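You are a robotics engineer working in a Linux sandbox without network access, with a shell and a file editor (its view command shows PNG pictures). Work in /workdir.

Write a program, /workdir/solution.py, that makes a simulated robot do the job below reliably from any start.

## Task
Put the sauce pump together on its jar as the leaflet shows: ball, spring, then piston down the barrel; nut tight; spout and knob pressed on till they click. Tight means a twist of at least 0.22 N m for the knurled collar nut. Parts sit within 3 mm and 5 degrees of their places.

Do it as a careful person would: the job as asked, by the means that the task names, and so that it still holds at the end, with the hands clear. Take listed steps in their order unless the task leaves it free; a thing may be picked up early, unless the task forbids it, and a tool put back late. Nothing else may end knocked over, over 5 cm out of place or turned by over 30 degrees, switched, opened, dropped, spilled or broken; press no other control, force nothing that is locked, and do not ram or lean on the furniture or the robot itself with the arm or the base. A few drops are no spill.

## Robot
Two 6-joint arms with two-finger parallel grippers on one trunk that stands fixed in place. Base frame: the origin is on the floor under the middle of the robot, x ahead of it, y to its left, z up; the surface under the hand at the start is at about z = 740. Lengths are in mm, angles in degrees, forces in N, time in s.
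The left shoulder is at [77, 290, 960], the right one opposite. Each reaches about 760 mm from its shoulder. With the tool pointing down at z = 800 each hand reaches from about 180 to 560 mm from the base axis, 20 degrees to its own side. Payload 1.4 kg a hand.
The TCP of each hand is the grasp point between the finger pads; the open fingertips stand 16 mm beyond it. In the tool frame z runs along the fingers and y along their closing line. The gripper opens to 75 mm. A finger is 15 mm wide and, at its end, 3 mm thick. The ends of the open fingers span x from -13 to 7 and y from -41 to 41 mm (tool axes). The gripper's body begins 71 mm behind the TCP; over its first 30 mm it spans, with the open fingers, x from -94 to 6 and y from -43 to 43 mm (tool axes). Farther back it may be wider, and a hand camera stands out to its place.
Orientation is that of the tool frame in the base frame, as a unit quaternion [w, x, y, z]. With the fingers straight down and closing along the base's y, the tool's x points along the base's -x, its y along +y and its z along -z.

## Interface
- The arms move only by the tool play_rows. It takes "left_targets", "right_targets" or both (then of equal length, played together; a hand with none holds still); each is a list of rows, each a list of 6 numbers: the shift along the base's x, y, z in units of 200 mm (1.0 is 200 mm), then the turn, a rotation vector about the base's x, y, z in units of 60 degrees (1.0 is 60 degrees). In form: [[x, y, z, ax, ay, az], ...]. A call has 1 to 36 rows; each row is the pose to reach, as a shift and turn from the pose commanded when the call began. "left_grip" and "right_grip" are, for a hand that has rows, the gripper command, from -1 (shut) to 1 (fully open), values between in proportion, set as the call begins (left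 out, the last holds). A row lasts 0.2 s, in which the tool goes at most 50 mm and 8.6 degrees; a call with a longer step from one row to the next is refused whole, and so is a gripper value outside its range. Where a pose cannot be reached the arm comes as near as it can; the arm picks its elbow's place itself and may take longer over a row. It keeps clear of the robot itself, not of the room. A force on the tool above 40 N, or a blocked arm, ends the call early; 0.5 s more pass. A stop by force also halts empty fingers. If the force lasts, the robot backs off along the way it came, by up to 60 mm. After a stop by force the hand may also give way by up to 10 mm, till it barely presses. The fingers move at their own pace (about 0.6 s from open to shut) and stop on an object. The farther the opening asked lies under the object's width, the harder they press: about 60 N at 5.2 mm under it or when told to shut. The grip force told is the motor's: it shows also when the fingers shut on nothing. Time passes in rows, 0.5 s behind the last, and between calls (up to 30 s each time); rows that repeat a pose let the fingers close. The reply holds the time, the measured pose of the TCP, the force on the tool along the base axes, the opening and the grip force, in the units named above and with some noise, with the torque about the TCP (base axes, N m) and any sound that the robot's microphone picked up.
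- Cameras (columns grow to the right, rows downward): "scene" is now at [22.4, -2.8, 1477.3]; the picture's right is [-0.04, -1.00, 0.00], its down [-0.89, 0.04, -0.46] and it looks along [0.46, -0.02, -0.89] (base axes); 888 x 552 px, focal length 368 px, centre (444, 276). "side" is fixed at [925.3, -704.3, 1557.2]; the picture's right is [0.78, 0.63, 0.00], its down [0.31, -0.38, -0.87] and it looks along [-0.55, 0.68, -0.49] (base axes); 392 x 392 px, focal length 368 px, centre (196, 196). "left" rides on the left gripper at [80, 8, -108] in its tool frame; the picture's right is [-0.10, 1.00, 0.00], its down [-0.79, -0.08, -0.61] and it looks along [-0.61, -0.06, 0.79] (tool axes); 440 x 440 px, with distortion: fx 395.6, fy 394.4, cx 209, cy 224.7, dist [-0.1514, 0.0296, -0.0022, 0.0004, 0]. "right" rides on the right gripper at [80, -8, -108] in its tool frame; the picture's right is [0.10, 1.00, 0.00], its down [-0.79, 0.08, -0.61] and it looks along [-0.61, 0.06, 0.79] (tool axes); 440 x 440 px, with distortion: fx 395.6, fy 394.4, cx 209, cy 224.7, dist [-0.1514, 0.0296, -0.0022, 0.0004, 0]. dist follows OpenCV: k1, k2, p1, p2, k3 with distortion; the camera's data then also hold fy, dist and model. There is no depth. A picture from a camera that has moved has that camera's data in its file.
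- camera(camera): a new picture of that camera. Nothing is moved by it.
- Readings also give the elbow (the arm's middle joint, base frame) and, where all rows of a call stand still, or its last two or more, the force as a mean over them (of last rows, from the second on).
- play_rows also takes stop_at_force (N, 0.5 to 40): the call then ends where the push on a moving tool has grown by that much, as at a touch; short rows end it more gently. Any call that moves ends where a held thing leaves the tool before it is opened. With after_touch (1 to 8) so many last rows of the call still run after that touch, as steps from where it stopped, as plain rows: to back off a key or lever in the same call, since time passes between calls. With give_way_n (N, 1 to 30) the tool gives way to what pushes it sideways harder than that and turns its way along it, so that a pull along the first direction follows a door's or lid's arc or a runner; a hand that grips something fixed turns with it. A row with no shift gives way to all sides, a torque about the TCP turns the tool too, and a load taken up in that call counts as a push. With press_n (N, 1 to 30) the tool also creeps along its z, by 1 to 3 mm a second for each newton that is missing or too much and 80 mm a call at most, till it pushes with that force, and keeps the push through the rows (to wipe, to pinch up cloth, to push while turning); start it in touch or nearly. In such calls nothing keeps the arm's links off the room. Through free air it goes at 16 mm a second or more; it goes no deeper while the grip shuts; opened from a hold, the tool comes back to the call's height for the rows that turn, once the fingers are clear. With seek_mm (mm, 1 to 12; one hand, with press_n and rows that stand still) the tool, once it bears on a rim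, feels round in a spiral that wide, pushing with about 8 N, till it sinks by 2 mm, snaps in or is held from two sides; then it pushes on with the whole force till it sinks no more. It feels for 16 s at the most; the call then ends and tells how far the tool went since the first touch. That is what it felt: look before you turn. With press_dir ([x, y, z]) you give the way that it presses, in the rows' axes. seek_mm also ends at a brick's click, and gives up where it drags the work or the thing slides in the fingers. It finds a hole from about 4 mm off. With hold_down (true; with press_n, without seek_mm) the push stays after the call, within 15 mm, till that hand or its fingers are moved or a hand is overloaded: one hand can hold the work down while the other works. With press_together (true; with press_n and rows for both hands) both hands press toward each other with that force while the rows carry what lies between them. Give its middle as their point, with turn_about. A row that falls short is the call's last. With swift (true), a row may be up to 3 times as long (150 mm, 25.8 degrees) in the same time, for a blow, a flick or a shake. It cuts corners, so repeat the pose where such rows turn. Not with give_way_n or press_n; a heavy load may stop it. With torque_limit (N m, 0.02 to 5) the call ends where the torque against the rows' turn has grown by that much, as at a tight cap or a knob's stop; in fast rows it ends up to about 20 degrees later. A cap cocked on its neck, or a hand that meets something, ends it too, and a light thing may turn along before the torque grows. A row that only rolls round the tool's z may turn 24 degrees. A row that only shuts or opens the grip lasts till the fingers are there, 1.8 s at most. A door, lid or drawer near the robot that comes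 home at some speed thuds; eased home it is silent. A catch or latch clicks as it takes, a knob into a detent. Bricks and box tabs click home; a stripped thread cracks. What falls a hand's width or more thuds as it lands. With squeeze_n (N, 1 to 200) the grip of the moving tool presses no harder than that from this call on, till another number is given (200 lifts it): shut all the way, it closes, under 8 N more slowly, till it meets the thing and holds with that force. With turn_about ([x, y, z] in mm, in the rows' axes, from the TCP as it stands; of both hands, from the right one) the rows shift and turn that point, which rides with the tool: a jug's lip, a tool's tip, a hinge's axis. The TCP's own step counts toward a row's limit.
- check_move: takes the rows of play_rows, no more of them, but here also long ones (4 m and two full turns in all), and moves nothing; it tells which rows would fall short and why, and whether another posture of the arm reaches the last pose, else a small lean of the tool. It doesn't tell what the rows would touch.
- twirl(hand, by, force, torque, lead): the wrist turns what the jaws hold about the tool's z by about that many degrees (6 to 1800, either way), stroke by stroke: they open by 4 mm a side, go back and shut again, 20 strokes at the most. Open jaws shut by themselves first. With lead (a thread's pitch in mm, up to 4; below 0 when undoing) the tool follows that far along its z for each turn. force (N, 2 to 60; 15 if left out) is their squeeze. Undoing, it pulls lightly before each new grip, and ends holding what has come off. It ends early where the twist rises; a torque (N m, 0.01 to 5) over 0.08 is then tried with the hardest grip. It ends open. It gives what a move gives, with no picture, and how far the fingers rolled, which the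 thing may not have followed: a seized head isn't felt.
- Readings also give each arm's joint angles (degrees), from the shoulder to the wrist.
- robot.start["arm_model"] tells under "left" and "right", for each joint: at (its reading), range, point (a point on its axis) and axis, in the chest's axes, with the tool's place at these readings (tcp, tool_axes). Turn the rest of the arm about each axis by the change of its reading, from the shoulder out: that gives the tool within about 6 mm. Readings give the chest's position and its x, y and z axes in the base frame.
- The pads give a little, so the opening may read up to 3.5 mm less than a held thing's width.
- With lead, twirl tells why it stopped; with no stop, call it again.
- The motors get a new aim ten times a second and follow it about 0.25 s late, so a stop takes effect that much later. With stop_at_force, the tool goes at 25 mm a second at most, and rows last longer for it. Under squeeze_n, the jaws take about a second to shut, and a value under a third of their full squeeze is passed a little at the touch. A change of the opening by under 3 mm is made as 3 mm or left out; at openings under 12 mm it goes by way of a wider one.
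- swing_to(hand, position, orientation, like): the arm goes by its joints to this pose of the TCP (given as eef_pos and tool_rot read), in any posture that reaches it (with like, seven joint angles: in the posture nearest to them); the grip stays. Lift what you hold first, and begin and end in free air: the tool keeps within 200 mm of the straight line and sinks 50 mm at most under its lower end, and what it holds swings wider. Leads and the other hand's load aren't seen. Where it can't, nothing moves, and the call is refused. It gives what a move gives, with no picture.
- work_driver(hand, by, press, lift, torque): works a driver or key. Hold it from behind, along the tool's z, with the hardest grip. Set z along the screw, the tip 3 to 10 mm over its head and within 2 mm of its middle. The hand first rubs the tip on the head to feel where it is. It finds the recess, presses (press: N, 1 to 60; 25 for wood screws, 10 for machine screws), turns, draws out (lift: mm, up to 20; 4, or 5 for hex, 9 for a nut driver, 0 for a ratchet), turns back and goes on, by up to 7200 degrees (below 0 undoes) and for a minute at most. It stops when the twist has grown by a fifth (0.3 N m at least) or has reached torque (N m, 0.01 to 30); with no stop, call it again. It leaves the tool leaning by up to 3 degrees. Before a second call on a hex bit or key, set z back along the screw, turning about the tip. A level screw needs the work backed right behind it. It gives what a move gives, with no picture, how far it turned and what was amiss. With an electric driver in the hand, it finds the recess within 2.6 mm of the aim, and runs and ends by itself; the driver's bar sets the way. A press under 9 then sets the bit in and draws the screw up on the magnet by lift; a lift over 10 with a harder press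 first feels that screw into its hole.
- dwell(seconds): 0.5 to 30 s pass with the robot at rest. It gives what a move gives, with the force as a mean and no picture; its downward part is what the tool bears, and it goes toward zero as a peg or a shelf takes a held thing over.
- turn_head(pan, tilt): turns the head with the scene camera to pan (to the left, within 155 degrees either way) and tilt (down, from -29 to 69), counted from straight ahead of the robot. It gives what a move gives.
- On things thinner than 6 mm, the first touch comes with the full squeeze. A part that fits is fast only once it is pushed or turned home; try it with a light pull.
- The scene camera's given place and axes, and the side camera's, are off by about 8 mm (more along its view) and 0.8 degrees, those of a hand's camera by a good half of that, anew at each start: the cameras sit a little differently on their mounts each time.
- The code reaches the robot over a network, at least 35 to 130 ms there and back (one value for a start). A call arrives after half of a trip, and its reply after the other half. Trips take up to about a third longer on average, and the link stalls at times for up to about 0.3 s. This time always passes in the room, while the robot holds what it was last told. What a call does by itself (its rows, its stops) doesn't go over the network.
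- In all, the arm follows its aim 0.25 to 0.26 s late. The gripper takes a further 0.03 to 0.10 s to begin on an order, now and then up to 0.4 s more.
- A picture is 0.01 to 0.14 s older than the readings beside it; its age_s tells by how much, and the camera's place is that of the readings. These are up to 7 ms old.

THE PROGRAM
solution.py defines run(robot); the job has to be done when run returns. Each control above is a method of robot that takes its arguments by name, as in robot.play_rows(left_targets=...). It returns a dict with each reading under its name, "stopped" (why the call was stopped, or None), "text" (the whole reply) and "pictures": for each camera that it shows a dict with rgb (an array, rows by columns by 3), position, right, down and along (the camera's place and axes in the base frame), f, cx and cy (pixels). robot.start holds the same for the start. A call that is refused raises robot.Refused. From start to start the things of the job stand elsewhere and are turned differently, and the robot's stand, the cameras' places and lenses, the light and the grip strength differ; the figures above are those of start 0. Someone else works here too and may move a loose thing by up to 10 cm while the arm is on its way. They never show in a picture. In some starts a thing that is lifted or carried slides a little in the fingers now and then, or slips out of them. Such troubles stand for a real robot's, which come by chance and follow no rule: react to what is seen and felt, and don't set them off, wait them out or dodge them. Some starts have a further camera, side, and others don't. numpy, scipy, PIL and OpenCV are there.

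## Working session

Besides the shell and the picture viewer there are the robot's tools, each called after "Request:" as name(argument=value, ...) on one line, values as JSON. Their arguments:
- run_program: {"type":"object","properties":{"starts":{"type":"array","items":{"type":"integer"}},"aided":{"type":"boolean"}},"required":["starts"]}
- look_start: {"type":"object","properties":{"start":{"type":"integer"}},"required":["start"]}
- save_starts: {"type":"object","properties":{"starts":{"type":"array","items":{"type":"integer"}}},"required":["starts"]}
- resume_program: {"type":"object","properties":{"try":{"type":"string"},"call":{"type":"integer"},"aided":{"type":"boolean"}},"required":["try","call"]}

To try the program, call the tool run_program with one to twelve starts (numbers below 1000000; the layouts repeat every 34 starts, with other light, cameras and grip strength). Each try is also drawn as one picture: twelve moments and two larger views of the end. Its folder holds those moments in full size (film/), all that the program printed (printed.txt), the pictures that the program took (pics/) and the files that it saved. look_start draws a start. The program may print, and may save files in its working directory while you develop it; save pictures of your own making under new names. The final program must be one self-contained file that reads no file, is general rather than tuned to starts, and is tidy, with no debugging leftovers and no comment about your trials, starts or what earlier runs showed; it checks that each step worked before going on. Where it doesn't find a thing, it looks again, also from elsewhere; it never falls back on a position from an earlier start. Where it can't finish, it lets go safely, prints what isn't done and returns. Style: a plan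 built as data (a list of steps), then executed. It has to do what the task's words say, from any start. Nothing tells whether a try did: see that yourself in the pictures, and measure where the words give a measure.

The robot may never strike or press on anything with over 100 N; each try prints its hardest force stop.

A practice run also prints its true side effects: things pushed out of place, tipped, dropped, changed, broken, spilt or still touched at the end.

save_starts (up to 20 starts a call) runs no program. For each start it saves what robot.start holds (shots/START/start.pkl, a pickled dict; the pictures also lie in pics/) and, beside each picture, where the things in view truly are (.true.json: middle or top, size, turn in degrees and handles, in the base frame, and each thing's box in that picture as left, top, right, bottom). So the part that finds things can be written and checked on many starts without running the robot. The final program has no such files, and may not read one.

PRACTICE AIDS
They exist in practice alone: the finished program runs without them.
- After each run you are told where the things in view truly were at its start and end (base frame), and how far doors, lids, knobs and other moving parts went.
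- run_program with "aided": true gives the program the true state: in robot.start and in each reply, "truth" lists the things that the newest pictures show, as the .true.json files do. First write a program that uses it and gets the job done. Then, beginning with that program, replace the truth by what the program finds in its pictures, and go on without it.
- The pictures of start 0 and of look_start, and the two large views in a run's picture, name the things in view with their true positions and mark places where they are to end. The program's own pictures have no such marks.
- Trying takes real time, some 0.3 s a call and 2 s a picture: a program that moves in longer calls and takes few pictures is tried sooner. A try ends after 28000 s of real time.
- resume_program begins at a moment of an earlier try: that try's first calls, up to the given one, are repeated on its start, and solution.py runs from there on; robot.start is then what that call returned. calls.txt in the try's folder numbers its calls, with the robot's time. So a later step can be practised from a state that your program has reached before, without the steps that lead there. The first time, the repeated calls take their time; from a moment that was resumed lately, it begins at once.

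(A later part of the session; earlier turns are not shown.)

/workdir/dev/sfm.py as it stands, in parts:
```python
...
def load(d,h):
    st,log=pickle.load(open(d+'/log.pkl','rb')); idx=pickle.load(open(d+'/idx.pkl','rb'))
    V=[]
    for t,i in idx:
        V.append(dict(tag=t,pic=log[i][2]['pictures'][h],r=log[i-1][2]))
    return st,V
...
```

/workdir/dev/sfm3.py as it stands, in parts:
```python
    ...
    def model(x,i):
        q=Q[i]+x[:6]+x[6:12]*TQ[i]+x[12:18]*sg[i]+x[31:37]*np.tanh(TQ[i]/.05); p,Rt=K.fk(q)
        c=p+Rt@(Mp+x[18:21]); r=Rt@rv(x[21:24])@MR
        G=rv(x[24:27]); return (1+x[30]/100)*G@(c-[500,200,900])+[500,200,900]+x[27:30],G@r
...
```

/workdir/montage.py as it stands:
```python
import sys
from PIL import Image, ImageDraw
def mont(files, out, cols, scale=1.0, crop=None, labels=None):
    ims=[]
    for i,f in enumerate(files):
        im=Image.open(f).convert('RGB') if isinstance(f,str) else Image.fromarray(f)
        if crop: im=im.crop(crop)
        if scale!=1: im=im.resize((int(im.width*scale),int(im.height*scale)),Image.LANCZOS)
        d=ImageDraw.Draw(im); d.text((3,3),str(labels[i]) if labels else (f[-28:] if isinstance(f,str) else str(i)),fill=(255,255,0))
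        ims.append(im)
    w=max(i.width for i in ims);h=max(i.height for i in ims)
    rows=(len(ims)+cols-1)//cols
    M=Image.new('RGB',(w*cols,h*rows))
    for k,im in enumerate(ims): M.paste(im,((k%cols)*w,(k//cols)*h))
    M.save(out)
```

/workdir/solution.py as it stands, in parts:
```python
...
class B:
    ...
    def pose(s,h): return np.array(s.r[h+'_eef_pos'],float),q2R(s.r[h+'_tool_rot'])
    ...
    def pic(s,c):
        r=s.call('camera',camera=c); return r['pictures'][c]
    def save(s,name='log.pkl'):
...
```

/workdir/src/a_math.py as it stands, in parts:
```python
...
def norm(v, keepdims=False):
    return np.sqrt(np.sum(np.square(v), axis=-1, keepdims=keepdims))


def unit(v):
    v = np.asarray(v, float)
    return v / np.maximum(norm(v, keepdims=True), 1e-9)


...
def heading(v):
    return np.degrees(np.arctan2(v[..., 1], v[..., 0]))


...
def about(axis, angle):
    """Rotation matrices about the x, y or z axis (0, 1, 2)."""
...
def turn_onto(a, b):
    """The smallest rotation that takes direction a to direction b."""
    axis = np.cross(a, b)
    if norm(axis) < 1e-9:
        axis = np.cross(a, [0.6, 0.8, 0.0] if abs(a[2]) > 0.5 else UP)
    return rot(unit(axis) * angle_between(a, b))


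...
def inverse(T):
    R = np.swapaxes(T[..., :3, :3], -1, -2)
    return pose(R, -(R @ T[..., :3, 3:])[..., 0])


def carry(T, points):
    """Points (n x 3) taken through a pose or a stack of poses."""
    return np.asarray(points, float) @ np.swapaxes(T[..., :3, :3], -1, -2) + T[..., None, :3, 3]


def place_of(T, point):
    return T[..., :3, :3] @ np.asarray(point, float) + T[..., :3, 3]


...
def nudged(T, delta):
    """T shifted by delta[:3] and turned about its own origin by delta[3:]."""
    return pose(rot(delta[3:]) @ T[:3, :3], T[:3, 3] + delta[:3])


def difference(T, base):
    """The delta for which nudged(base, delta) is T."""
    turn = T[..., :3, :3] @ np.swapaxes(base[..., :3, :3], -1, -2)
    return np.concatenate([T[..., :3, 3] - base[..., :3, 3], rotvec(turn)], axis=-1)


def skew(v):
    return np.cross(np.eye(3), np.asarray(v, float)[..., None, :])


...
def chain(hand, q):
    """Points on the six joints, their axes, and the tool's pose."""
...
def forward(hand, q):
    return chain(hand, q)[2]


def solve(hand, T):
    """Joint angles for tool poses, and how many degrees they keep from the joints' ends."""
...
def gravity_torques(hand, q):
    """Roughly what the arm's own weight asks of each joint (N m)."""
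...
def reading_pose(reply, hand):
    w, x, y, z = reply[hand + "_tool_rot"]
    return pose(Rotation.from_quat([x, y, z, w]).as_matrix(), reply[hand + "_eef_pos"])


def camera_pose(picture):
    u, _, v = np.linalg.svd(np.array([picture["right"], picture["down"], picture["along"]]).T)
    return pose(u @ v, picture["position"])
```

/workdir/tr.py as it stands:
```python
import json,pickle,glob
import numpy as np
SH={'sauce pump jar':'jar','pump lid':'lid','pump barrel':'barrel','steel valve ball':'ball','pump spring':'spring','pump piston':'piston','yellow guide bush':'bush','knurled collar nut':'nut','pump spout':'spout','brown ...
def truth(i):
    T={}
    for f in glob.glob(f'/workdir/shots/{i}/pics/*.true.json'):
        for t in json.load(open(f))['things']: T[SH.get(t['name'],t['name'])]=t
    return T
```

```bash
cd /workdir
cat > src/b_shapes.py <<'E'
# ---------------------------------------------------------------- shapes

class Solid:
    """A profile of (r, z) corners swept round the z axis, or round a core rectangle.

    The profile runs anticlockwise. A third number at a corner tells how well it
    shows as a crease (1 if left out); below 0 it is not matched at all.
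    """
    GRID = 0.25
    PAD = 3.0

    def __init__(self, colour, profile, core=(0.0, 0.0), at=None):
        self.colour = colour
        self.corners = np.array([c[:2] for c in profile], float)
        self.crease = np.array([c[2] if len(c) > 2 else 1.0 for c in profile])
        self.core = np.array(core, float)
        self.at = pose() if at is None else at
        self.back = inverse(self.at)
        self.sides = np.roll(self.corners, -1, 0) - self.corners
        self.normals = unit(self.sides[:, ::-1] * [1, -1])
        self.low = np.array([0.0, self.corners[:, 1].min() - self.PAD])
        self.high = self.corners.max(0) + self.PAD
        self.reach = norm(self.core) + self.corners[:, 0].max()
        self.middle = place_of(self.at, [0, 0, (self.low[1] + self.high[1]) / 2])
        self.radius = np.hypot(self.reach, np.ptp(self.corners[:, 1]) / 2)
        self.field = self._distance_field()

    def _distance_field(self):
        cells = np.meshgrid(*[np.arange(a, b + self.GRID, self.GRID)
                              for a, b in zip(self.low, self.high)], indexing="ij")
        cells = np.stack(cells, -1) + [1e-3, 1e-3]
        distance, inside = np.full(cells.shape[:2], 1e3), np.zeros(cells.shape[:2], bool)
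        for corner, side in zip(self.corners, self.sides):
            d = cells - corner
            if corner[0] > 0 or side[0] != 0:
                t = np.clip(d @ side / (side @ side), 0, 1)
                distance = np.minimum(distance, norm(d - t[..., None] * side))
            if side[1] != 0:
                t = d[..., 1] / side[1]
                inside ^= (t >= 0) & (t < 1) & (d[..., 0] < t * side[0])
        return np.where(inside, -distance, distance).astype(np.float32)

    def distance(self, points):
        """Signed distance of points given in the part's frame."""
        p = points @ self.back[:3, :3].T + self.back[:3, 3]
        r = np.hypot(np.maximum(np.abs(p[..., 0]) - self.core[0], 0),
                     np.maximum(np.abs(p[..., 1]) - self.core[1], 0))
        near_r, near_z = np.minimum(r, self.high[0]), np.clip(p[..., 2], self.low[1], self.high[1])
        d = self.field[(near_r / self.GRID + 0.5).astype(int),
                       ((near_z - self.low[1]) / self.GRID + 0.5).astype(int)]
        beyond = np.hypot(r - near_r, p[..., 2] - near_z)
        return np.where(beyond > 0, beyond + np.maximum(d - 1.2, 0), d)

    def ring(self, r, z, spacing):
        """Points round the sweep at (r, z), with their outward directions."""
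        n = 4 * max(2, int(np.pi * r / 2 / spacing + 0.5))
        turn = (np.arange(n) + 0.5) * 2 * np.pi / n
        out = np.stack([np.cos(turn), np.sin(turn)], -1)
        feet = np.sign(out) * self.core
        for axis in (0, 1):
            n = int(2 * self.core[axis] / spacing)
            for side in (-1, 1) if n else ():
                direction = np.tile(np.eye(2)[1 - axis] * side, (n, 1))
                along = np.outer((np.arange(n) + 0.5) * 2 / n - 1, np.eye(2)[axis])
                out = np.vstack([out, direction])
                feet = np.vstack([feet, (direction + along) * self.core])
        return np.c_[feet + r * out, np.full(len(out), z)], np.c_[out, np.zeros(len(out))]

    def skin(self, spacing):
        """Points on the surface with their normals, in the part's frame."""
        points, normals = [], []
        for corner, side, normal in zip(self.corners, self.sides, self.normals):
            if corner[0] == 0 and side[0] == 0:
                continue
            n = max(1, int(norm(side) / spacing + 0.5))
            for r, z in corner + np.outer((np.arange(n) + 0.5) / n, side):
                p, out = self.ring(r, z, spacing)
                keep = slice(None, None, int(np.clip(spacing / norm(side), 1, 4)))
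                points.append(p[keep])
                normals.append((out * normal[0] + UP * normal[1])[keep])
            if normal[0] == 0 and min(corner[0], corner[0] + side[0]) == 0 and self.core.all():
                grid = [np.linspace(-a, a, int(2 * a / spacing) + 1) for a in self.core]
                p = np.array(list(itertools.product(*grid, [corner[1]])))
                points.append(p)
                normals.append(np.tile(UP * normal[1], (len(p), 1)))
        return carry(self.at, np.vstack(points)), np.vstack(normals) @ self.at[:3, :3].T

    def outline(self, eye, spacing):
        """Edges facing the eye: rows of point, tangent, outward, weight, is-contour."""
        eye = place_of(self.back, eye)
        rows = []
        for i, (r, z) in enumerate(self.corners):
            if r == 0 or self.crease[i] < 0:
                continue
            p, out = self.ring(r, z, spacing)
            faces = [out * n[0] + UP * n[1] for n in (self.normals[i - 1], self.normals[i])]
            facing = [np.sum(face * (eye - p), -1) > 0 for face in faces]
            contour = facing[0] ^ facing[1]
            weight = np.where(contour, 1.0, self.crease[i] * (facing[0] & facing[1]))
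            rows.append(np.c_[p, np.cross(UP, out), faces[0] + faces[1], weight, contour])
        feet = self.core * [[1, 1], [1, -1], [-1, 1], [-1, -1]] if self.core.any() else [self.core]
        for i, (corner, side, normal) in enumerate(zip(self.corners, self.sides, self.normals)):
            if abs(normal[0]) < 0.05 or (corner[0] == 0 and side[0] == 0):
                continue
            if max(self.crease[i], self.crease[(i + 1) % len(self.crease)]) < 0:
                continue
            n = max(1, int(norm(side) / spacing + 0.5))
            rz = corner + np.outer((np.arange(n) + 0.5) / n, side)
            for foot, sign in itertools.product(feet, (-1, 1)):
                to_eye = eye[:2] - foot
                cosine = (corner[0] - normal[1] / normal[0] * (eye[2] - corner[1])) / norm(to_eye)
                if abs(cosine) >= 1:
                    continue
                turn = np.arctan2(to_eye[1], to_eye[0]) + sign * np.arccos(cosine)
                out = np.array([np.cos(turn), np.sin(turn), 0])
                if (out[:2] * foot < 0).any():
                    continue
                row = np.r_[unit(out * side[0] + UP * side[1]), out * normal[0] + UP * normal[1],
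                            min(1.0, norm(side) / spacing), 1.0]
                rows.append(np.c_[foot + rz[:, :1] * out[:2], rz[:, 1], np.tile(row, (n, 1))])
        rows = np.vstack(rows) if rows else np.zeros((0, 11))
        rows = rows[rows[:, 9] > 0]
        R = self.at[:3, :3].T
        return np.c_[carry(self.at, rows[:, :3]), rows[:, 3:6] @ R, rows[:, 6:9] @ R, rows[:, 9:]]

    def hides(self, points, eye, slack):
        """Which points (in the part's frame) this solid hides from the eye."""
        ray = unit(eye - points)
        closest = np.sum((self.middle - points) * ray, -1)
        miss = norm(points + closest[:, None] * ray - self.middle)
        half = np.sqrt(np.maximum((self.radius + 3) ** 2 - miss ** 2, 0))
        start, end = np.maximum(closest - half, 0.8), np.minimum(closest + half, norm(eye - points))
        hidden, some = np.zeros(len(points), bool), np.flatnonzero(end > start)
        if len(some):
            steps = np.linspace(0, 1, int(np.clip(self.radius, 14, 60))) ** 1.4
            t = start[some, None] + np.outer((end - start)[some], steps)
            samples = points[some, None] + t[..., None] * ray[some, None]
            hidden[some] = self.distance(samples).min(1) < slack
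        return hidden


def cylinder(colour, radius, z0, z1, at=None, core=(0.0, 0.0), crease=(1, 1)):
    return Solid(colour, [(0, z0), (radius, z0, crease[0]), (radius, z1, crease[1]), (0, z1)],
                 core, at)


def sphere(colour, radius, centre):
    turns = np.linspace(0, np.pi, 17)
    profile = [(round(radius * np.sin(t), 3), -radius * np.cos(t), 0) for t in turns]
    return Solid(colour, profile, at=pose(p=centre))


def tube(colour, radius, path):
    """Round pieces along a path; only their flanks count as edges."""
    pieces = []
    for a, b in zip(np.array(path, float), np.array(path[1:], float)):
        length = norm(b - a)
        profile = [(0, 0), (radius, 0, -1), (radius, length / 2, 0), (radius, length, -1), (0, length)]
        pieces.append(Solid(colour, profile, at=pose(turn_onto(UP, unit(b - a)), a)))
    return pieces


class Shape:
    """A rigid thing made of solids. A part's origin is the middle of its underside."""

    def __init__(self, *solids, turns=0):
        self.solids = solids
        self.turns = turns  # looks alike this often in a turn about z; 0 if round
        self.size = max(solid.radius for solid in solids)
        self.spacing = float(np.clip(self.size / 7, 2.5, 14))
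        skins = [solid.skin(min(self.spacing, max(solid.radius / 3, 2.5))) for solid in solids]
        self.points = np.vstack([s[0] for s in skins])
        self.normals = np.vstack([s[1] for s in skins])
        self.colours = np.concatenate([[solid.colour] * len(s[0]) for solid, s in zip(solids, skins)])
        self.middle = (self.points.min(0) + self.points.max(0)) / 2
        self.radius = norm(self.points - self.middle).max() + 2
        self.height = max(self.points[:, 2].max(), 1.0)

    def distance(self, points):
        return np.min([solid.distance(points) for solid in self.solids], 0)

    def hides(self, points, eye, slack=-0.35):
        return np.any([solid.hides(points, eye, slack) for solid in self.solids], 0)


E
cat > src/c_parts.py <<'E'
TEE_AT = np.array([-80.0, 160.0, 0.0])
RING_AT = np.array([85.0, 150.0, 0.0])
PEG_AT = np.array([-80.0, 230.0, 0.0])
STAND_AT = pose(about(2, -160.0), [90.5, -309.5, 0.0])

SHAPES = {
    "board": Shape(
        cylinder("green", 15, -10, 0, core=(135, 405), crease=(0, 1)), turns=1),
    "ring": Shape(Solid("white", [(17, 0, -1), (26, 0, 0), (26, 28, 1), (19, 28, 0), (17, 26, 1)])),
    "peg": Shape(Solid("white", [(0, 0), (8, 0, 0), (8, 16, 0), (6, 20, 1), (0, 20)])),
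    "tee": Shape(Solid("steel", [(0, 0), (11, 0, 0), (5, 14, 0), (5.5, 16.5, 0), (0, 15)])),
    "stand": Shape(
        Solid("steel", [(0, 0), (15, 0, 0), (13, 10, 0), (5.5, 10, -1), (5.5, 24, -1), (0, 24)]),
        cylinder("steel", 1, 0, 24, at=pose(p=[62, 0, 0]), core=(3, 10), crease=(0, 1)), turns=1),
    "leaflet": Shape(
        cylinder("white", 1, -2, 0, core=(150, 209), crease=(0, 1),
                 at=pose(about(1, -61.0), [73, 0, 132])), turns=1),
    "jar": Shape(
        Solid("steel", [(0, 12), (10, 12, -1), (10, 120, 1), (7.5, 120, -1), (7.5, 12.5, -1), (0, 12.5)],
              core=(55, 40)),
        Solid("black", [(0, 12.5), (7.5, 12.5, -1), (7.5, 120, -1), (7.4, 120, 1), (7.4, 14, -1), (0, 14)],
              core=(55, 40)),
        cylinder("black", 10, 0, 12, core=(55, 40)), turns=2),
    "lid": Shape(
        cylinder("steel", 10, 8, 11, core=(57, 42), crease=(0, 1)),
        cylinder("steel", 6, 0, 8, core=(55, 40), crease=(-1, -1)),
        Solid("steel", [(17, 11, -1), (22, 11, 0.3), (22, 32, 1), (17, 32, 1)]), turns=2),
    "barrel": Shape(
        Solid("white", [(4, 0, -1), (14, 0, 0), (16, 3, 0), (16, 101, 0), (21, 101, 0.5), (21, 110, 1),
                        (15, 110, 0.3), (13, 106, 0.5), (13, 8, -1), (4, 4, -1)])),
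    "ball": Shape(sphere("steel", 7.5, [0, 0, 7.5])),
    "spring": Shape(cylinder("wire", 11.2, 0, 64, crease=(0, 0))),
    "piston": Shape(
        cylinder("blue", 12, 0, 13, crease=(0, 1)),
        Solid("steel", [(0, 13), (6, 13, 0.5), (6, 85, 0), (4.8, 87, 0.5), (0, 87)])),
    "bush": Shape(
        Solid("yellow", [(6.6, 0, 1), (12, 0, 0), (12, 7, 0), (20.5, 7, 0.3), (20.5, 11, 1), (10.5, 11, 0.5),
                         (10.5, 22.5, 0.3), (9, 24, 0.3), (6.6, 24, 1)])),
    "nut": Shape(
        Solid("black", [(23, 0, 1), (28, 0, 0), (28, 31, 1), (11, 31, 1), (11, 27, -1), (23, 27, -1)])),
    "spout": Shape(
        Solid("white", [(6, 0, -1), (13, 0, 0.3), (13, 30, 1), (5, 30, 0.5), (5, 39, 0.7), (0, 39),
                        (0, 14), (6, 14, -1)]),
        *tube("white", 6, [(13, 0, 22), (76, 0, 20), (87, 0, 14), (91, 0, 0)]), turns=1),
    "knob": Shape(
        Solid("brown", [(5, 0, 1), (18, 0, 0), (18, 15, 0.3), (14.5, 20, 0.5), (0, 20), (0, 10), (5, 10, -1)])),
}


E
cat > src/d_vision.py <<'E'
# ---------------------------------------------------------------- pictures

BOARD_RGB = np.array([88.0, 150.0, 92.0])
SPRING_PITCH = 6.5


def ramp(value, low, high):
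    return np.clip((value - low) / (high - low), 0, 1)


def sample(image, uv):
    uv = np.ascontiguousarray(uv, np.float32)
    return cv2.remap(image, uv, None, cv2.INTER_LINEAR, borderMode=cv2.BORDER_REPLICATE)


def disk(diameter):
    size = int(diameter) // 2 * 2 + 1
    return cv2.getStructuringElement(cv2.MORPH_ELLIPSE, (size, size))


class Edges:
    """Colour gradients of an image, scaled by its brightness and less its grain."""

    def __init__(self, image):
        image = cv2.GaussianBlur(image, (0, 0), 0.7)
        self.gx = cv2.Sobel(image, cv2.CV_32F, 1, 0, scale=0.125)
        self.gy = cv2.Sobel(image, cv2.CV_32F, 0, 1, scale=0.125)
        self.level = cv2.GaussianBlur(image.mean(-1), (0, 0), 2.5) + 25
        self.grain = 1.3 * np.median(np.sqrt(self.gx ** 2 + self.gy ** 2).mean(-1))
        self.maps = None

    def _across(self, gx, gy, nx, ny):
        return norm(gx * nx + gy * ny) - 0.6 * norm(gy * nx - gx * ny)

    def _strength(self, across, level):
        contrast = np.maximum(across - self.grain, 0) / level
        return contrast / (contrast + 0.035)

    def profiles(self, uv, normals, offsets):
        """Gradient and edge strength (0 to 1) along the normals through the points."""
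        line = uv[:, None] + offsets[:, None] * normals[:, None]
        aside = normals[:, None, ::-1] * [1.5, -1.5]
        gx, gy = [sum(sample(g, line + k * aside) for k in (-1, 0, 1)) / 3 for g in (self.gx, self.gy)]
        across = self._across(gx, gy, normals[:, None, :1], normals[:, None, 1:])
        return across, self._strength(across, sample(self.level, uv[:, None]))

    def oriented(self):
        """Edge strength for eight directions of the normal."""
        if self.maps is None:
            maps = [self._across(self.gx, self.gy, np.float32(np.cos(a)), np.float32(np.sin(a)))
                    for a in np.arange(8) * np.pi / 8]
            self.maps = np.stack([cv2.GaussianBlur(self._strength(m, self.level), (0, 0), 0.8)
                                  for m in maps])
        return self.maps


class Picture:
    """One camera picture with the maps that models are matched against."""

    def __init__(self, camera, data, gain):
        self.camera = camera
        self.rgb = np.asarray(data["rgb"], np.float32)
        self.size = np.array(self.rgb.shape[1::-1])
        self.focal = np.array([data["f"], data.get("fy", data["f"])], float)
        self.centre = np.array([data["cx"], data["cy"]], float) - 0.5
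        self.lens = np.array(data.get("dist", np.zeros(5)), float)
        self.blocked = np.zeros(self.rgb.shape[:2], np.uint8)
        self.edges = Edges(self.rgb)
        self.gain = self._white_balance() if gain is None else gain
        self.colours = self._colours()
        self.wires = {}

    def _white_balance(self):
        """Channel gains that give the green board its usual colour."""
        r, g, b = np.moveaxis(self.rgb, -1, 0)
        green = self.rgb[(g > 1.25 * r) & (g > 1.15 * b) & (g > 45)]
        if len(green) < 3000:
            return None
        green = green[green[:, 1] >= np.median(green[:, 1])]
        return (BOARD_RGB / np.median(green, 0)).astype(np.float32)

    def _colours(self):
        rgb = cv2.GaussianBlur(self.rgb, (0, 0), 0.8) * (1 if self.gain is None else self.gain)
        r, g, b = np.moveaxis(np.log(rgb + 6), -1, 0)
        red, blue, light = r - g, b - g, rgb.max(-1)
        green = ramp(-red, 0.2, 0.36) * ramp(-blue, 0.15, 0.3)
        wood = (ramp(red, 0.0, 0.08) * ramp(red, 0.5, 0.38) * ramp(red - blue, 0.3, 0.45)
                * ramp(blue, -0.85, -0.65) * ramp(light, 55, 80))
        grey = ramp(np.abs(red + 0.04), 0.36, 0.24) * ramp(np.abs(blue + 0.06), 0.36, 0.24)
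        colours = {
            "green": green,
            "wood": wood,
            "yellow": ramp(-blue, 0.6, 0.85) * ramp(red, -0.25, -0.1) * ramp(red, 0.55, 0.4),
            "blue": ramp(blue - red, 0.3, 0.55) * ramp(blue, -0.15, 0.05),
            "brown": ramp(red, 0.25, 0.45) * ramp(light, 215, 170) * ramp(blue, -0.75, -0.55),
            "black": ramp(light, 100, 65) * (1 - green * ramp(light, 25, 45)) * ramp(red, 0.5, 0.3),
            "white": grey * (1 - wood) * ramp(light, 50, 90),
        }
        colours["steel"] = (1 - np.maximum(green, wood)) * ramp(light, 25, 50)
        return colours

    def wire(self, depth):
        """Where fine dense texture fills the picture, as a spring's coils do at this depth."""
        pitch = int(round(SPRING_PITCH * self.focal[0] / depth))
        if pitch not in self.wires:
            e = self.edges
            contrast = np.sqrt(np.sum(e.gx ** 2 + e.gy ** 2, -1)) - 2 * e.grain
            dense = ramp(contrast / e.level, 0.02, 0.09).astype(np.float32) * (self.blocked == 0)
            dense = cv2.morphologyEx(dense, cv2.MORPH_CLOSE, disk(1.3 * pitch + 1))
            dense = cv2.morphologyEx(dense, cv2.MORPH_OPEN, disk(1.6 * pitch + 2))
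            dense = cv2.erode(dense, disk(3))
            self.wires[pitch] = dense, Edges(np.dstack([100 + 100 * dense] * 3))
        return self.wires[pitch]

    def project(self, points):
        """Pixels of points given in the camera's frame."""
        xy = points[..., :2] / np.maximum(points[..., 2:], 5.0)
        r2 = np.minimum(np.sum(xy ** 2, -1, keepdims=True), 1.5)
        k1, k2, p1, p2, _ = self.lens
        bent = xy * (1 + k1 * r2 + k2 * r2 ** 2 + 2 * xy @ [[p2], [p1]]) + r2 * [p2, p1]
        return bent * self.focal + self.centre

    def ray(self, uv):
        """Directions, in the camera's frame, through pixels."""
        rays = np.concatenate([(uv - self.centre) / self.focal, np.ones_like(uv[..., :1])], -1)
        for _ in range(5):
            rays[..., :2] += (uv - self.project(rays * 100)) / self.focal
        return rays

    def shows(self, uv, border=3):
        inside = np.all((uv >= border) & (uv < self.size - border - 1), -1)
        ij = np.clip(np.rint(uv).astype(int), 0, self.size - 1)
        return inside & (self.blocked[ij[..., 1], ij[..., 0]] == 0)

    def block(self, points, grow):
        """Marks the hull of points (camera frame) as hidden behind the robot."""
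        if (points[:, 2] > 10).all():
            hull = cv2.convexHull(np.rint(np.clip(self.project(points), -3e3, 3e3)).astype(np.int32))
            cv2.fillConvexPoly(self.blocked, hull, 1)
            cv2.polylines(self.blocked, [hull], True, 1, 2 * grow + 1)


class View:
    """A shape as a picture should show it, at the pose T in the camera's frame."""

    def __init__(self, picture, shape, T, others=()):
        self.picture, self.shape, self.T = picture, shape, T
        self.depth = max(place_of(T, shape.middle)[2], 40.0)
        eye = inverse(T)[:3, 3]
        spacing = min(max(4 * self.depth / picture.focal[0], shape.size / 28), shape.spacing)
        rows = np.vstack([solid.outline(eye, spacing) for solid in shape.solids])
        facing = np.sum(shape.normals * unit(eye - shape.points), -1) > 0.25
        facing = np.flatnonzero(facing)[::max(1, facing.sum() // 120)]
        points = np.vstack([rows[:, :3], shape.points[facing]])
        own = ~shape.hides(points, eye)
        seen = own & (carry(T, points)[:, 2] > 20)
        for other, other_T in others:
            relative = inverse(other_T) @ T
            some = np.flatnonzero(seen)
            seen[some] = ~other.hides(carry(relative, points[some]), place_of(relative, eye), -0.6)
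        self.whole = rows[own[:len(rows)], 9].sum() + 1e-6
        self.rows, self.skin = rows[seen[:len(rows)]], facing[seen[len(rows):]]
        self.wiry = shape.solids[0].colour == "wire"

    def edges(self):
        return self.picture.wire(self.depth)[1] if self.wiry else self.picture.edges

    def colour(self, name):
        return self.picture.wire(self.depth)[0] if name == "wire" else self.picture.colours[name]

    def lines(self, T):
        """Camera-frame points, pixels and outward pixel normals of the edges at pose T."""
        points = carry(T, self.rows[:, :3])
        uv = self.picture.project(points)
        along, outward = [self.picture.project(points + 0.2 * self.rows[:, k:k + 3] @ T[:3, :3].T) - uv
                          for k in (3, 6)]
        normals = unit(along[:, ::-1] * [1, -1])
        return points, uv, normals * np.where(np.sum(normals * outward, -1) < 0, -1, 1)[:, None]

    def share(self):
        """How much of the outline is in sight."""
        return self.rows[self.picture.shows(self.lines(self.T)[1]), 9].sum() / self.whole

    def scores(self, shifts, T=None):
        """How well edges and colours agree (0 to 1 each) for pixel shifts of the model."""
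        T, picture = self.T if T is None else T, self.picture
        shifts = np.asarray(shifts, int)

        def mean_of(maps, layers, uv, weights, unseen):
            ij = np.rint(uv).astype(int)[None] + shifts[:, None]
            shown = picture.shows(ij) * weights
            ij = np.clip(ij, 0, picture.size - 1)
            total = (maps[layers, ij[..., 1], ij[..., 0]] * shown).sum(1)
            missing = 0.25 * (weights.sum() - shown.sum(1)) + 1
            return (total + unseen * missing) / (shown.sum(1) + missing)

        _, uv, normals = self.lines(T)
        step = 1 if len(shifts) == 1 else max(1, len(uv) // 110)
        layers = np.rint(heading(normals) / 22.5).astype(int) % 8
        edge = mean_of(self.edges().oriented(), layers[::step], uv[::step], self.rows[::step, 9], 0.1)
        if len(self.skin) == 0:
            return edge, 0 * edge
        names, layers = np.unique(self.shape.colours[self.skin], return_inverse=True)
        inner = picture.project(carry(T, self.shape.points[self.skin]))
        weights = np.array([COLOUR_WEIGHT.get(name, 1.0) for name in names])[layers]
        colour = mean_of(np.stack([self.colour(n) for n in names]), layers, inner, weights, 0.1)
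        return edge, colour

    def jacobian(self, T):
        """Pixels along the edges' normals for each unit of a nudge to T."""
        points, uv, normals = self.lines(T)
        scaled = normals * self.picture.focal / points[:, 2:]
        pull = np.c_[scaled, -np.sum(scaled * points[:, :2], -1) / points[:, 2]]
        return np.c_[pull, np.cross(points - T[:3, 3], pull) * RAD], uv, normals


COLOUR_WEIGHT = {"steel": 0.35}


@dataclass
class Fit:
    T: np.ndarray            # the pose found, in the camera's frame
    information: np.ndarray  # what the edges tell about a nudge to it
    matched: float           # share of the edges in sight that were found
    colour: float
    surprise: float          # squared Mahalanobis distance from the expected pose
    share: float

    @property
    def merit(self):
        return self.matched + 0.6 * self.colour - 0.006 * self.surprise


def refine(view, T, expected, spread, widths):
    """Moves the model from T onto the nearest edges, held by the prior (expected, spread)."""
    stiffness = np.zeros((7, 7))
    stiffness[:6, :6] = np.linalg.inv(spread)
    stiffness[6, 6] = 1 / (0.8 if view.wiry else 0.3) ** 2
    swell, offsets = 0.0, np.arange(-9, 9.1, 0.5)
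    for width in widths:
        J, uv, normals = view.jacobian(T)
        J = np.c_[J, view.rows[:, 10]]
        across, strength = view.edges().profiles(uv, normals, offsets)
        left, middle, right = across[:, :-2], across[:, 1:-1], across[:, 2:]
        peak = (middle > left) & (middle >= right)
        places = offsets[1:-1] + 0.25 * (right - left) / np.maximum(2 * middle - left - right, 1e-6) * peak
        quality = peak * strength[:, 1:-1] ** 2
        base = view.rows[:, 9] * view.picture.shows(uv)
        scale = min(1.0, 45 / max(base.sum(), 1)) / (1.0 if view.wiry else 0.55) ** 2
        off = np.r_[difference(T, expected), swell]
        step = np.zeros(7)
        for _ in range(4):
            misses = places - (J @ step + swell * J[:, 6])[:, None]
            odds = quality * np.exp(-0.5 * (misses / width) ** 2)
            found = odds.sum(1) / (odds.sum(1) + 0.04)
            miss = (odds * misses).sum(1) / (odds.sum(1) + 1e-9)
            weighted = J.T * base * found * scale
            step += np.linalg.solve(weighted @ J + stiffness, weighted @ miss - stiffness @ (off + step))
        T, swell = nudged(T, step[:6]), swell + step[6]
    full = weighted @ J
    information = full[:6, :6] - np.outer(full[:6, 6], full[6, :6]) / (full[6, 6] + stiffness[6, 6])
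    off = difference(T, expected)
    return Fit(T, information, float(base @ found / (base.sum() + 2)),
               float(view.scores([[0, 0]], T)[1][0]), float(off @ stiffness[:6, :6] @ off),
               float(base.sum() / view.whole))


def fit_shape(picture, shape, expected, spread, others=()):
    """Finds a shape near its expected pose (camera frame); None if too little is in sight."""
    view = View(picture, shape, expected, others)
    if len(view.rows) < 10:
        return None
    anchor = view.rows[picture.shows(view.lines(expected)[1], -40), :3]
    if len(anchor) < 10:
        return None
    # The prior splits into what shifts the whole outline and what changes its form.
    centre = place_of(expected, anchor.mean(0))
    to_pixels = np.c_[np.eye(2), -centre[:2] / centre[2]] * picture.focal[0] / centre[2]
    S = to_pixels @ np.c_[np.eye(3), -skew(centre - expected[:3, 3]) * RAD]
    shift_spread = S @ spread @ S.T
    lift = spread @ S.T @ np.linalg.inv(shift_spread)
    rest = spread - lift @ S @ spread
    J = view.jacobian(expected)[0]
    blur = np.sqrt(np.mean(np.sum(J @ rest * J, -1)))
    sigma = np.minimum(np.sqrt(np.diag(shift_spread)), 35)
    stride = 1 if sigma.max() < 4 else 2
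    shifts = np.array(list(itertools.product(
        *[stride * np.arange(-n, n + 1) for n in (3.3 * sigma / stride + 2).astype(int)])))
    unlikely = np.sum(shifts @ np.linalg.inv(shift_spread + np.eye(2)) * shifts, -1)
    shifts, unlikely = shifts[unlikely < 14], unlikely[unlikely < 14]
    values, vectors = np.linalg.eigh(rest)
    draws = np.random.RandomState(0).randn(int(np.clip(3 * (blur - 1), 0, 14)), 6)
    draws = draws * np.sqrt(np.maximum(values, 0)) @ vectors.T
    starts = []
    for draw in np.vstack([np.zeros(6), draws]):
        edge, colour = view.scores(shifts, nudged(expected, draw))
        score = edge + 0.5 * colour - 0.004 * unlikely
        for _ in range(1 if len(draws) else 2):
            best = score.argmax()
            starts.append((score[best], nudged(expected, draw + lift @ shifts[best])))
            score = np.where(norm(shifts - shifts[best]) < 4, -1, score)
    starts.sort(key=lambda start: -start[0])
    starts = [T for score, T in starts[:5] if score > starts[0][0] - 0.12]
    widths = (3.5, 2.5, 1.6, 1.0) if blur > 1.2 else (1.6, 1.0)
    best = max((refine(view, T, expected, spread, widths) for T in starts), key=lambda fit: fit.merit)
    view = View(picture, shape, best.T, others)
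    if len(view.rows) < 10:
        return None
    return refine(view, best.T, expected, spread, (1.2, 0.9, 0.8))


E
cat > src/e_belief.py <<'E'
# ---------------------------------------------------------------- the estimate

MOUNT_TURN = {"left": [-28.46, -31.36, 91.77], "right": [-30.575, -27.726, 81.12]}
JOINT_OFFSETS = np.array([0.4, 0.5, 0.6, 3.0, 2.2, 1.3])
FLEX = np.array([0.0, 0.04, 0.04, 0.5, 0.8, 0.0])           # degrees per N m
FLEX_SPREAD = np.array([0.0, 0.025, 0.03, 0.3, 0.5, 0.0])
BACKLASH = np.array([0.14, 0.0, 0.0, 0.0, 0.02, 0.06])
PLAY = np.array([0.07, 0.04, 0.05, 0.09, 0.1, 0.1])
FIT_NOISE = np.diag(np.square([0.12] * 3 + [0.08] * 3))


def spread_of(xy, z, tilt, spin):
    return np.diag(np.square([xy, xy, z, tilt, tilt, spin]).astype(float))


def moved_to(origin, point):
    """Restates a nudge about origin as one about point."""
    return np.block([[np.eye(3), -skew(point - origin) * RAD], [np.zeros((3, 3)), np.eye(3)]])


def in_axes(R):
    """Restates a nudge given in the axes R in their parent's axes."""
    return np.kron(np.eye(2), R)


class Belief:
    """Kalman filter over blocks of six numbers: joint errors, camera mounts, things' poses.

    A thing's pose is given in the base frame, or in a tool's frame while a hand has it.
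    """

    def __init__(self, start):
        self.keys, self.value, self.holder = [], {}, {}
        self.P = np.zeros((0, 0))
        self.motors, self.links, self.nominal_mount = {}, {}, {}
        for hand in BASES:
            tool = reading_pose(start, hand)
            self.motors[hand] = self.links[hand] = solve(hand, tool)[0]
            camera = inverse(tool) @ camera_pose(start["pictures"][hand])
            self.nominal_mount[hand] = pose(rot(MOUNT_TURN[hand]), camera[:3, 3])
            self.put((hand, "offset"), np.zeros(6), np.diag(JOINT_OFFSETS ** 2))
            self.put((hand, "flex"), FLEX.copy(), np.diag(FLEX_SPREAD ** 2))
            self.put((hand, "play"), np.zeros(6), np.diag(PLAY ** 2))
            self.put(hand, self.nominal_mount[hand], spread_of(3.5, 3.5, 0.45, 0.45), holder=hand)
            self.put(hand + " fingers", pose(), spread_of(0.15, 0.15, 0.05, 0.05), holder=hand)

    def span(self, key):
        i = 6 * self.keys.index(key)
        return slice(i, i + 6)

    def put(self, key, value, spread, holder=None, follows=None):
        """Sets a block afresh; its error is follows @ (the state's error) plus spread."""
        if key not in self.keys:
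            self.keys.append(key)
            self.P = np.pad(self.P, (0, 6))
        H = np.zeros((6, len(self.P)))
        if follows is not None:
            H[:, :follows.shape[1]] = follows
        rows, own = H @ self.P, H @ self.P @ H.T + spread
        s = self.span(key)
        self.P[s], self.P[:, s] = rows, rows.T
        self.P[s, s] = own
        self.value[key], self.holder[key] = value, holder

    def loosen(self, key, spread):
        s = self.span(key)
        self.P[s, s] += spread

    def follow(self, hand, tool_reading, via=()):
        """Takes in a new reading of an arm that went by way of the motor angles via."""
        motors = solve(hand, tool_reading)[0]
        for q in [*via, motors]:
            self.links[hand] = np.clip(self.links[hand], q - BACKLASH, q + BACKLASH)
        keep = np.exp(-np.abs(motors - self.motors[hand]).sum() / 40)
        self.motors[hand] = motors
        follows = np.zeros((6, len(self.P)))
        follows[:, self.span((hand, "play"))] = keep * np.eye(6)
        self.put((hand, "play"), keep * self.value[hand, "play"],
                 (1 - keep ** 2) * np.diag(PLAY ** 2), follows=follows)

    def joint_error(self, hand, q):
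        return (self.value[hand, "offset"] + self.value[hand, "play"]
                + self.value[hand, "flex"] * gravity_torques(hand, q))

    def joints(self, hand):
        return self.links[hand] + self.joint_error(hand, self.links[hand])

    def tool(self, hand):
        return forward(hand, self.joints(hand))

    def where(self, key):
        holder = self.holder[key]
        return self.value[key] if holder is None else self.tool(holder) @ self.value[key]

    def arm_jacobian(self, hand, point):
        points, axes, _ = chain(hand, self.joints(hand))
        J = np.vstack([np.cross(axes, point - points).T * RAD, axes.T])
        H = np.zeros((6, len(self.P)))
        H[:, self.span((hand, "offset"))] = H[:, self.span((hand, "play"))] = J
        H[:, self.span((hand, "flex"))] = J * gravity_torques(hand, self.links[hand])
        return H

    def jacobian(self, key, point):
        """How the state's error nudges a thing, in base axes and about point."""
        holder = self.holder[key]
        H = np.zeros((6, len(self.P))) if holder is None else self.arm_jacobian(holder, point)
        axes = np.eye(3) if holder is None else self.tool(holder)[:3, :3]
        H[:, self.span(key)] = moved_to(self.where(key)[:3, 3], point) @ in_axes(axes)
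        return H

    def relative(self, key, frame):
        """A thing's pose in the frame of another, and how the state's error nudges it there."""
        T, F = self.where(key), self.where(frame)
        H = in_axes(F[:3, :3].T) @ (self.jacobian(key, T[:3, 3]) - self.jacobian(frame, T[:3, 3]))
        return inverse(F) @ T, H

    def place(self, key, T, spread, parent=None, holder=None):
        """Believes a thing to be at T (base frame), as sure as its parent is, plus spread."""
        H = np.zeros((6, len(self.P))) if parent is None else self.jacobian(parent, T[:3, 3])
        if holder is not None:
            tool = self.tool(holder)
            axes = in_axes(tool[:3, :3].T)
            H = axes @ (H - self.arm_jacobian(holder, T[:3, 3]))
            T, spread = inverse(tool) @ T, axes @ spread @ axes.T
        self.put(key, T, spread, holder, H)

    def forget(self, key):
        self.value.pop(key, None)

    def update(self, H, shift, information, noise):
        """A fit moved the quantity H @ state by shift, from a prior widened by noise."""
        S = H @ self.P @ H.T + noise
        gain = self.P @ H.T @ np.linalg.inv(S)
        after = np.linalg.inv(np.linalg.inv(S) + information)
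        self.P -= gain @ (S - after) @ gain.T
        self.P = (self.P + self.P.T) / 2
        for key, delta in zip(self.keys, (gain @ shift).reshape(-1, 6)):
            if key in self.value:
                value = self.value[key]
                self.value[key] = value + delta if value.ndim == 1 else nudged(value, delta)


E
cat > build.sh <<'E'
#!/bin/bash
# usage: build.sh [extra dev files]
cd /workdir; cat src/*.py "$@" > solution.py
E
chmod +x build.sh
cat > dev/lib.py <<'E'
import glob,pickle,sys,time
sys.path.insert(0,'/workdir')
_src=''.join(open(f).read() for f in sorted(glob.glob('/workdir/src/*.py')))
open('/tmp/all_src.py','w').write(_src)
exec(compile(_src,'/tmp/all_src.py','exec'))
from tr import truth
from montage import mont
np.set_printoptions(precision=2,suppress=True,linewidth=170)
def tpose(n,t):
    """pose of an upright thing from truth"""
    c=np.array(t['centre'],float); y=t['yaw']
    if n=='spout':
        R=about(2,y-90.); return pose(R,[*(c-R@[42,0,0])[:2],760])
    if n=='board': return pose(about(2,y+90.),[c[0],c[1],750])
    if n=='leaflet':
        R=about(2,y+90.); return pose(R,[*(c-R@[95,0,0])[:2],740])
    return pose(about(2,y-90. if n in('jar','lid') else 0.),[c[0],c[1],t['foot_top_z'][0]])
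def overlay(pic,items,scale=3,crop=None,gamma=.75):
    im=cv2.resize((255*(pic.rgb/255)**gamma).astype(np.uint8),None,fx=scale,fy=scale,interpolation=cv2.INTER_CUBIC)
    b=cv2.resize(pic.blocked,None,fx=scale,fy=scale,interpolation=cv2.INTER_NEAREST); im[(b>0)&(cv2.erode(b,np.ones((3,3)))==0)]=(0,255,255)
    for view,col in items:
        if len(view.rows)==0: continue
        uv=view.lines(view.T)[1]
        for u in uv[pic.shows(uv)]: cv2.circle(im,tuple(np.rint((u+.5)*scale-.5).astype(int).tolist()),1,col,-1)
    if crop is not None:
        (u,v),r=crop; im=cv2.getRectSubPix(im,(int(2*r*scale),)*2,((u+.5)*scale,(v+.5)*scale))
    return im if pic.camera=='scene' else np.ascontiguousarray(im[::-1,::-1])
E
python3 - <<'E'
exec(open('/workdir/dev/lib.py').read())
st=pickle.load(open('/workdir/shots/5/start.pkl','rb')); T=truth(5)
out=[]
for i in (19,1):
  st=pickle.load(open(f'/workdir/shots/{i}/start.pkl','rb')); T=truth(i)
  pic=Picture('scene',st['pictures']['scene'],None); b=Belief(st)
  b.put('scene',camera_pose(st['pictures']['scene']),spread_of(6,8,.7,.7))
  for n in T: b.place(n,tpose(n,T[n]),spread_of(.5,.3,.1,.4) if n not in('leaflet',) else spread_of(15,1,.1,3))
  if 'leaflet' not in T: b.place('leaflet',pose(about(2,15.),b.where('board')[:3,3]+[250,230,-10]),spread_of(40,1,.1,8))
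  B=b.where('board')
  for n,at in (('ring',pose(p=RING_AT)),('peg',pose(p=PEG_AT)),('tee',pose(p=TEE_AT)),('stand',STAND_AT)): b.place(n,B@at,spread_of(8,.1,.1,.1),'board')
  items=[]
  for n in ['board','jar','lid','barrel','nut','bush','knob','piston','spring','spout','ring','peg','tee','leaflet']:
    t=time.time(); X,H=b.relative(n,'scene'); f=fit_shape(pic,SHAPES[n],X,H@b.P@H.T+FIT_NOISE)
    if f is None: continue
    b.update(H,difference(f.T,X),f.information,FIT_NOISE); items.append((View(pic,SHAPES[n],f.T),(255,0,255)))
    print(n,'%.2f %.2f %.1f %.2f'%(f.matched,f.colour,f.surprise,time.time()-t),(inverse(b.where('board'))@b.where(n))[:3,3] if n in('ring','peg','tee','leaflet') else '',end=' | ')
  out.append(overlay(pic,items,3)[120:1250,500:2200])
mont(out[:1],'/workdir/v/a.png',1)
E
```

```text
board 0.87 0.62 2.6 0.37  | jar 0.93 0.78 3.1 0.05  | lid 0.92 0.91 2.6 0.03  | barrel 0.88 0.48 4.7 0.03  | nut 0.91 0.84 4.6 0.04  | bush 0.90 0.84 2.0 0.05  | knob 0.69 0.15 2.1 0.04  | piston 0.85 0.57 1.1 0.05  | spring 0.89 0.99 1.5 0.37  | spout 0.42 0.04 14.3 0.04  | ring 0.92 0.74 3.8 0.04 [ 69.42 149.79  -0.01] | peg 0.89 0.75 3.9 0.03 [-79.92 245.66  -0.01] | tee 0.87 0.69 0.1 0.03 [-78.03 160.91   0.  ] | leaflet 0.94 0.97 2.0 0.67 [257.35 222.7   -9.5 ] | board 0.84 0.79 3.5 0.30  | jar 0.90 0.66 4.3 0.05  | lid 0.87 0.89 2.1 0.03  | barrel 0.84 0.83 5.2 0.03  | nut 0.89 0.88 8.0 0.02  | bush 0.84 0.94 0.3 0.03  | knob 0.60 0.00 46.2 0.02  | piston 0.87 0.50 3.4 0.02  | spring 0.89 0.98 1.7 0.30  | spout 0.68 0.57 16.0 0.03  | ring 0.92 0.82 3.5 0.03 [ 70.16 149.84   0.  ] | peg 0.89 0.77 3.5 0.02 [-79.02 244.8   -0.01] | tee 0.85 0.72 0.2 0.02 [-76.87 162.23  -0.  ] | leaflet 0.42 0.80 5.0 0.93 [276.88 198.88  -9.31] | 
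```

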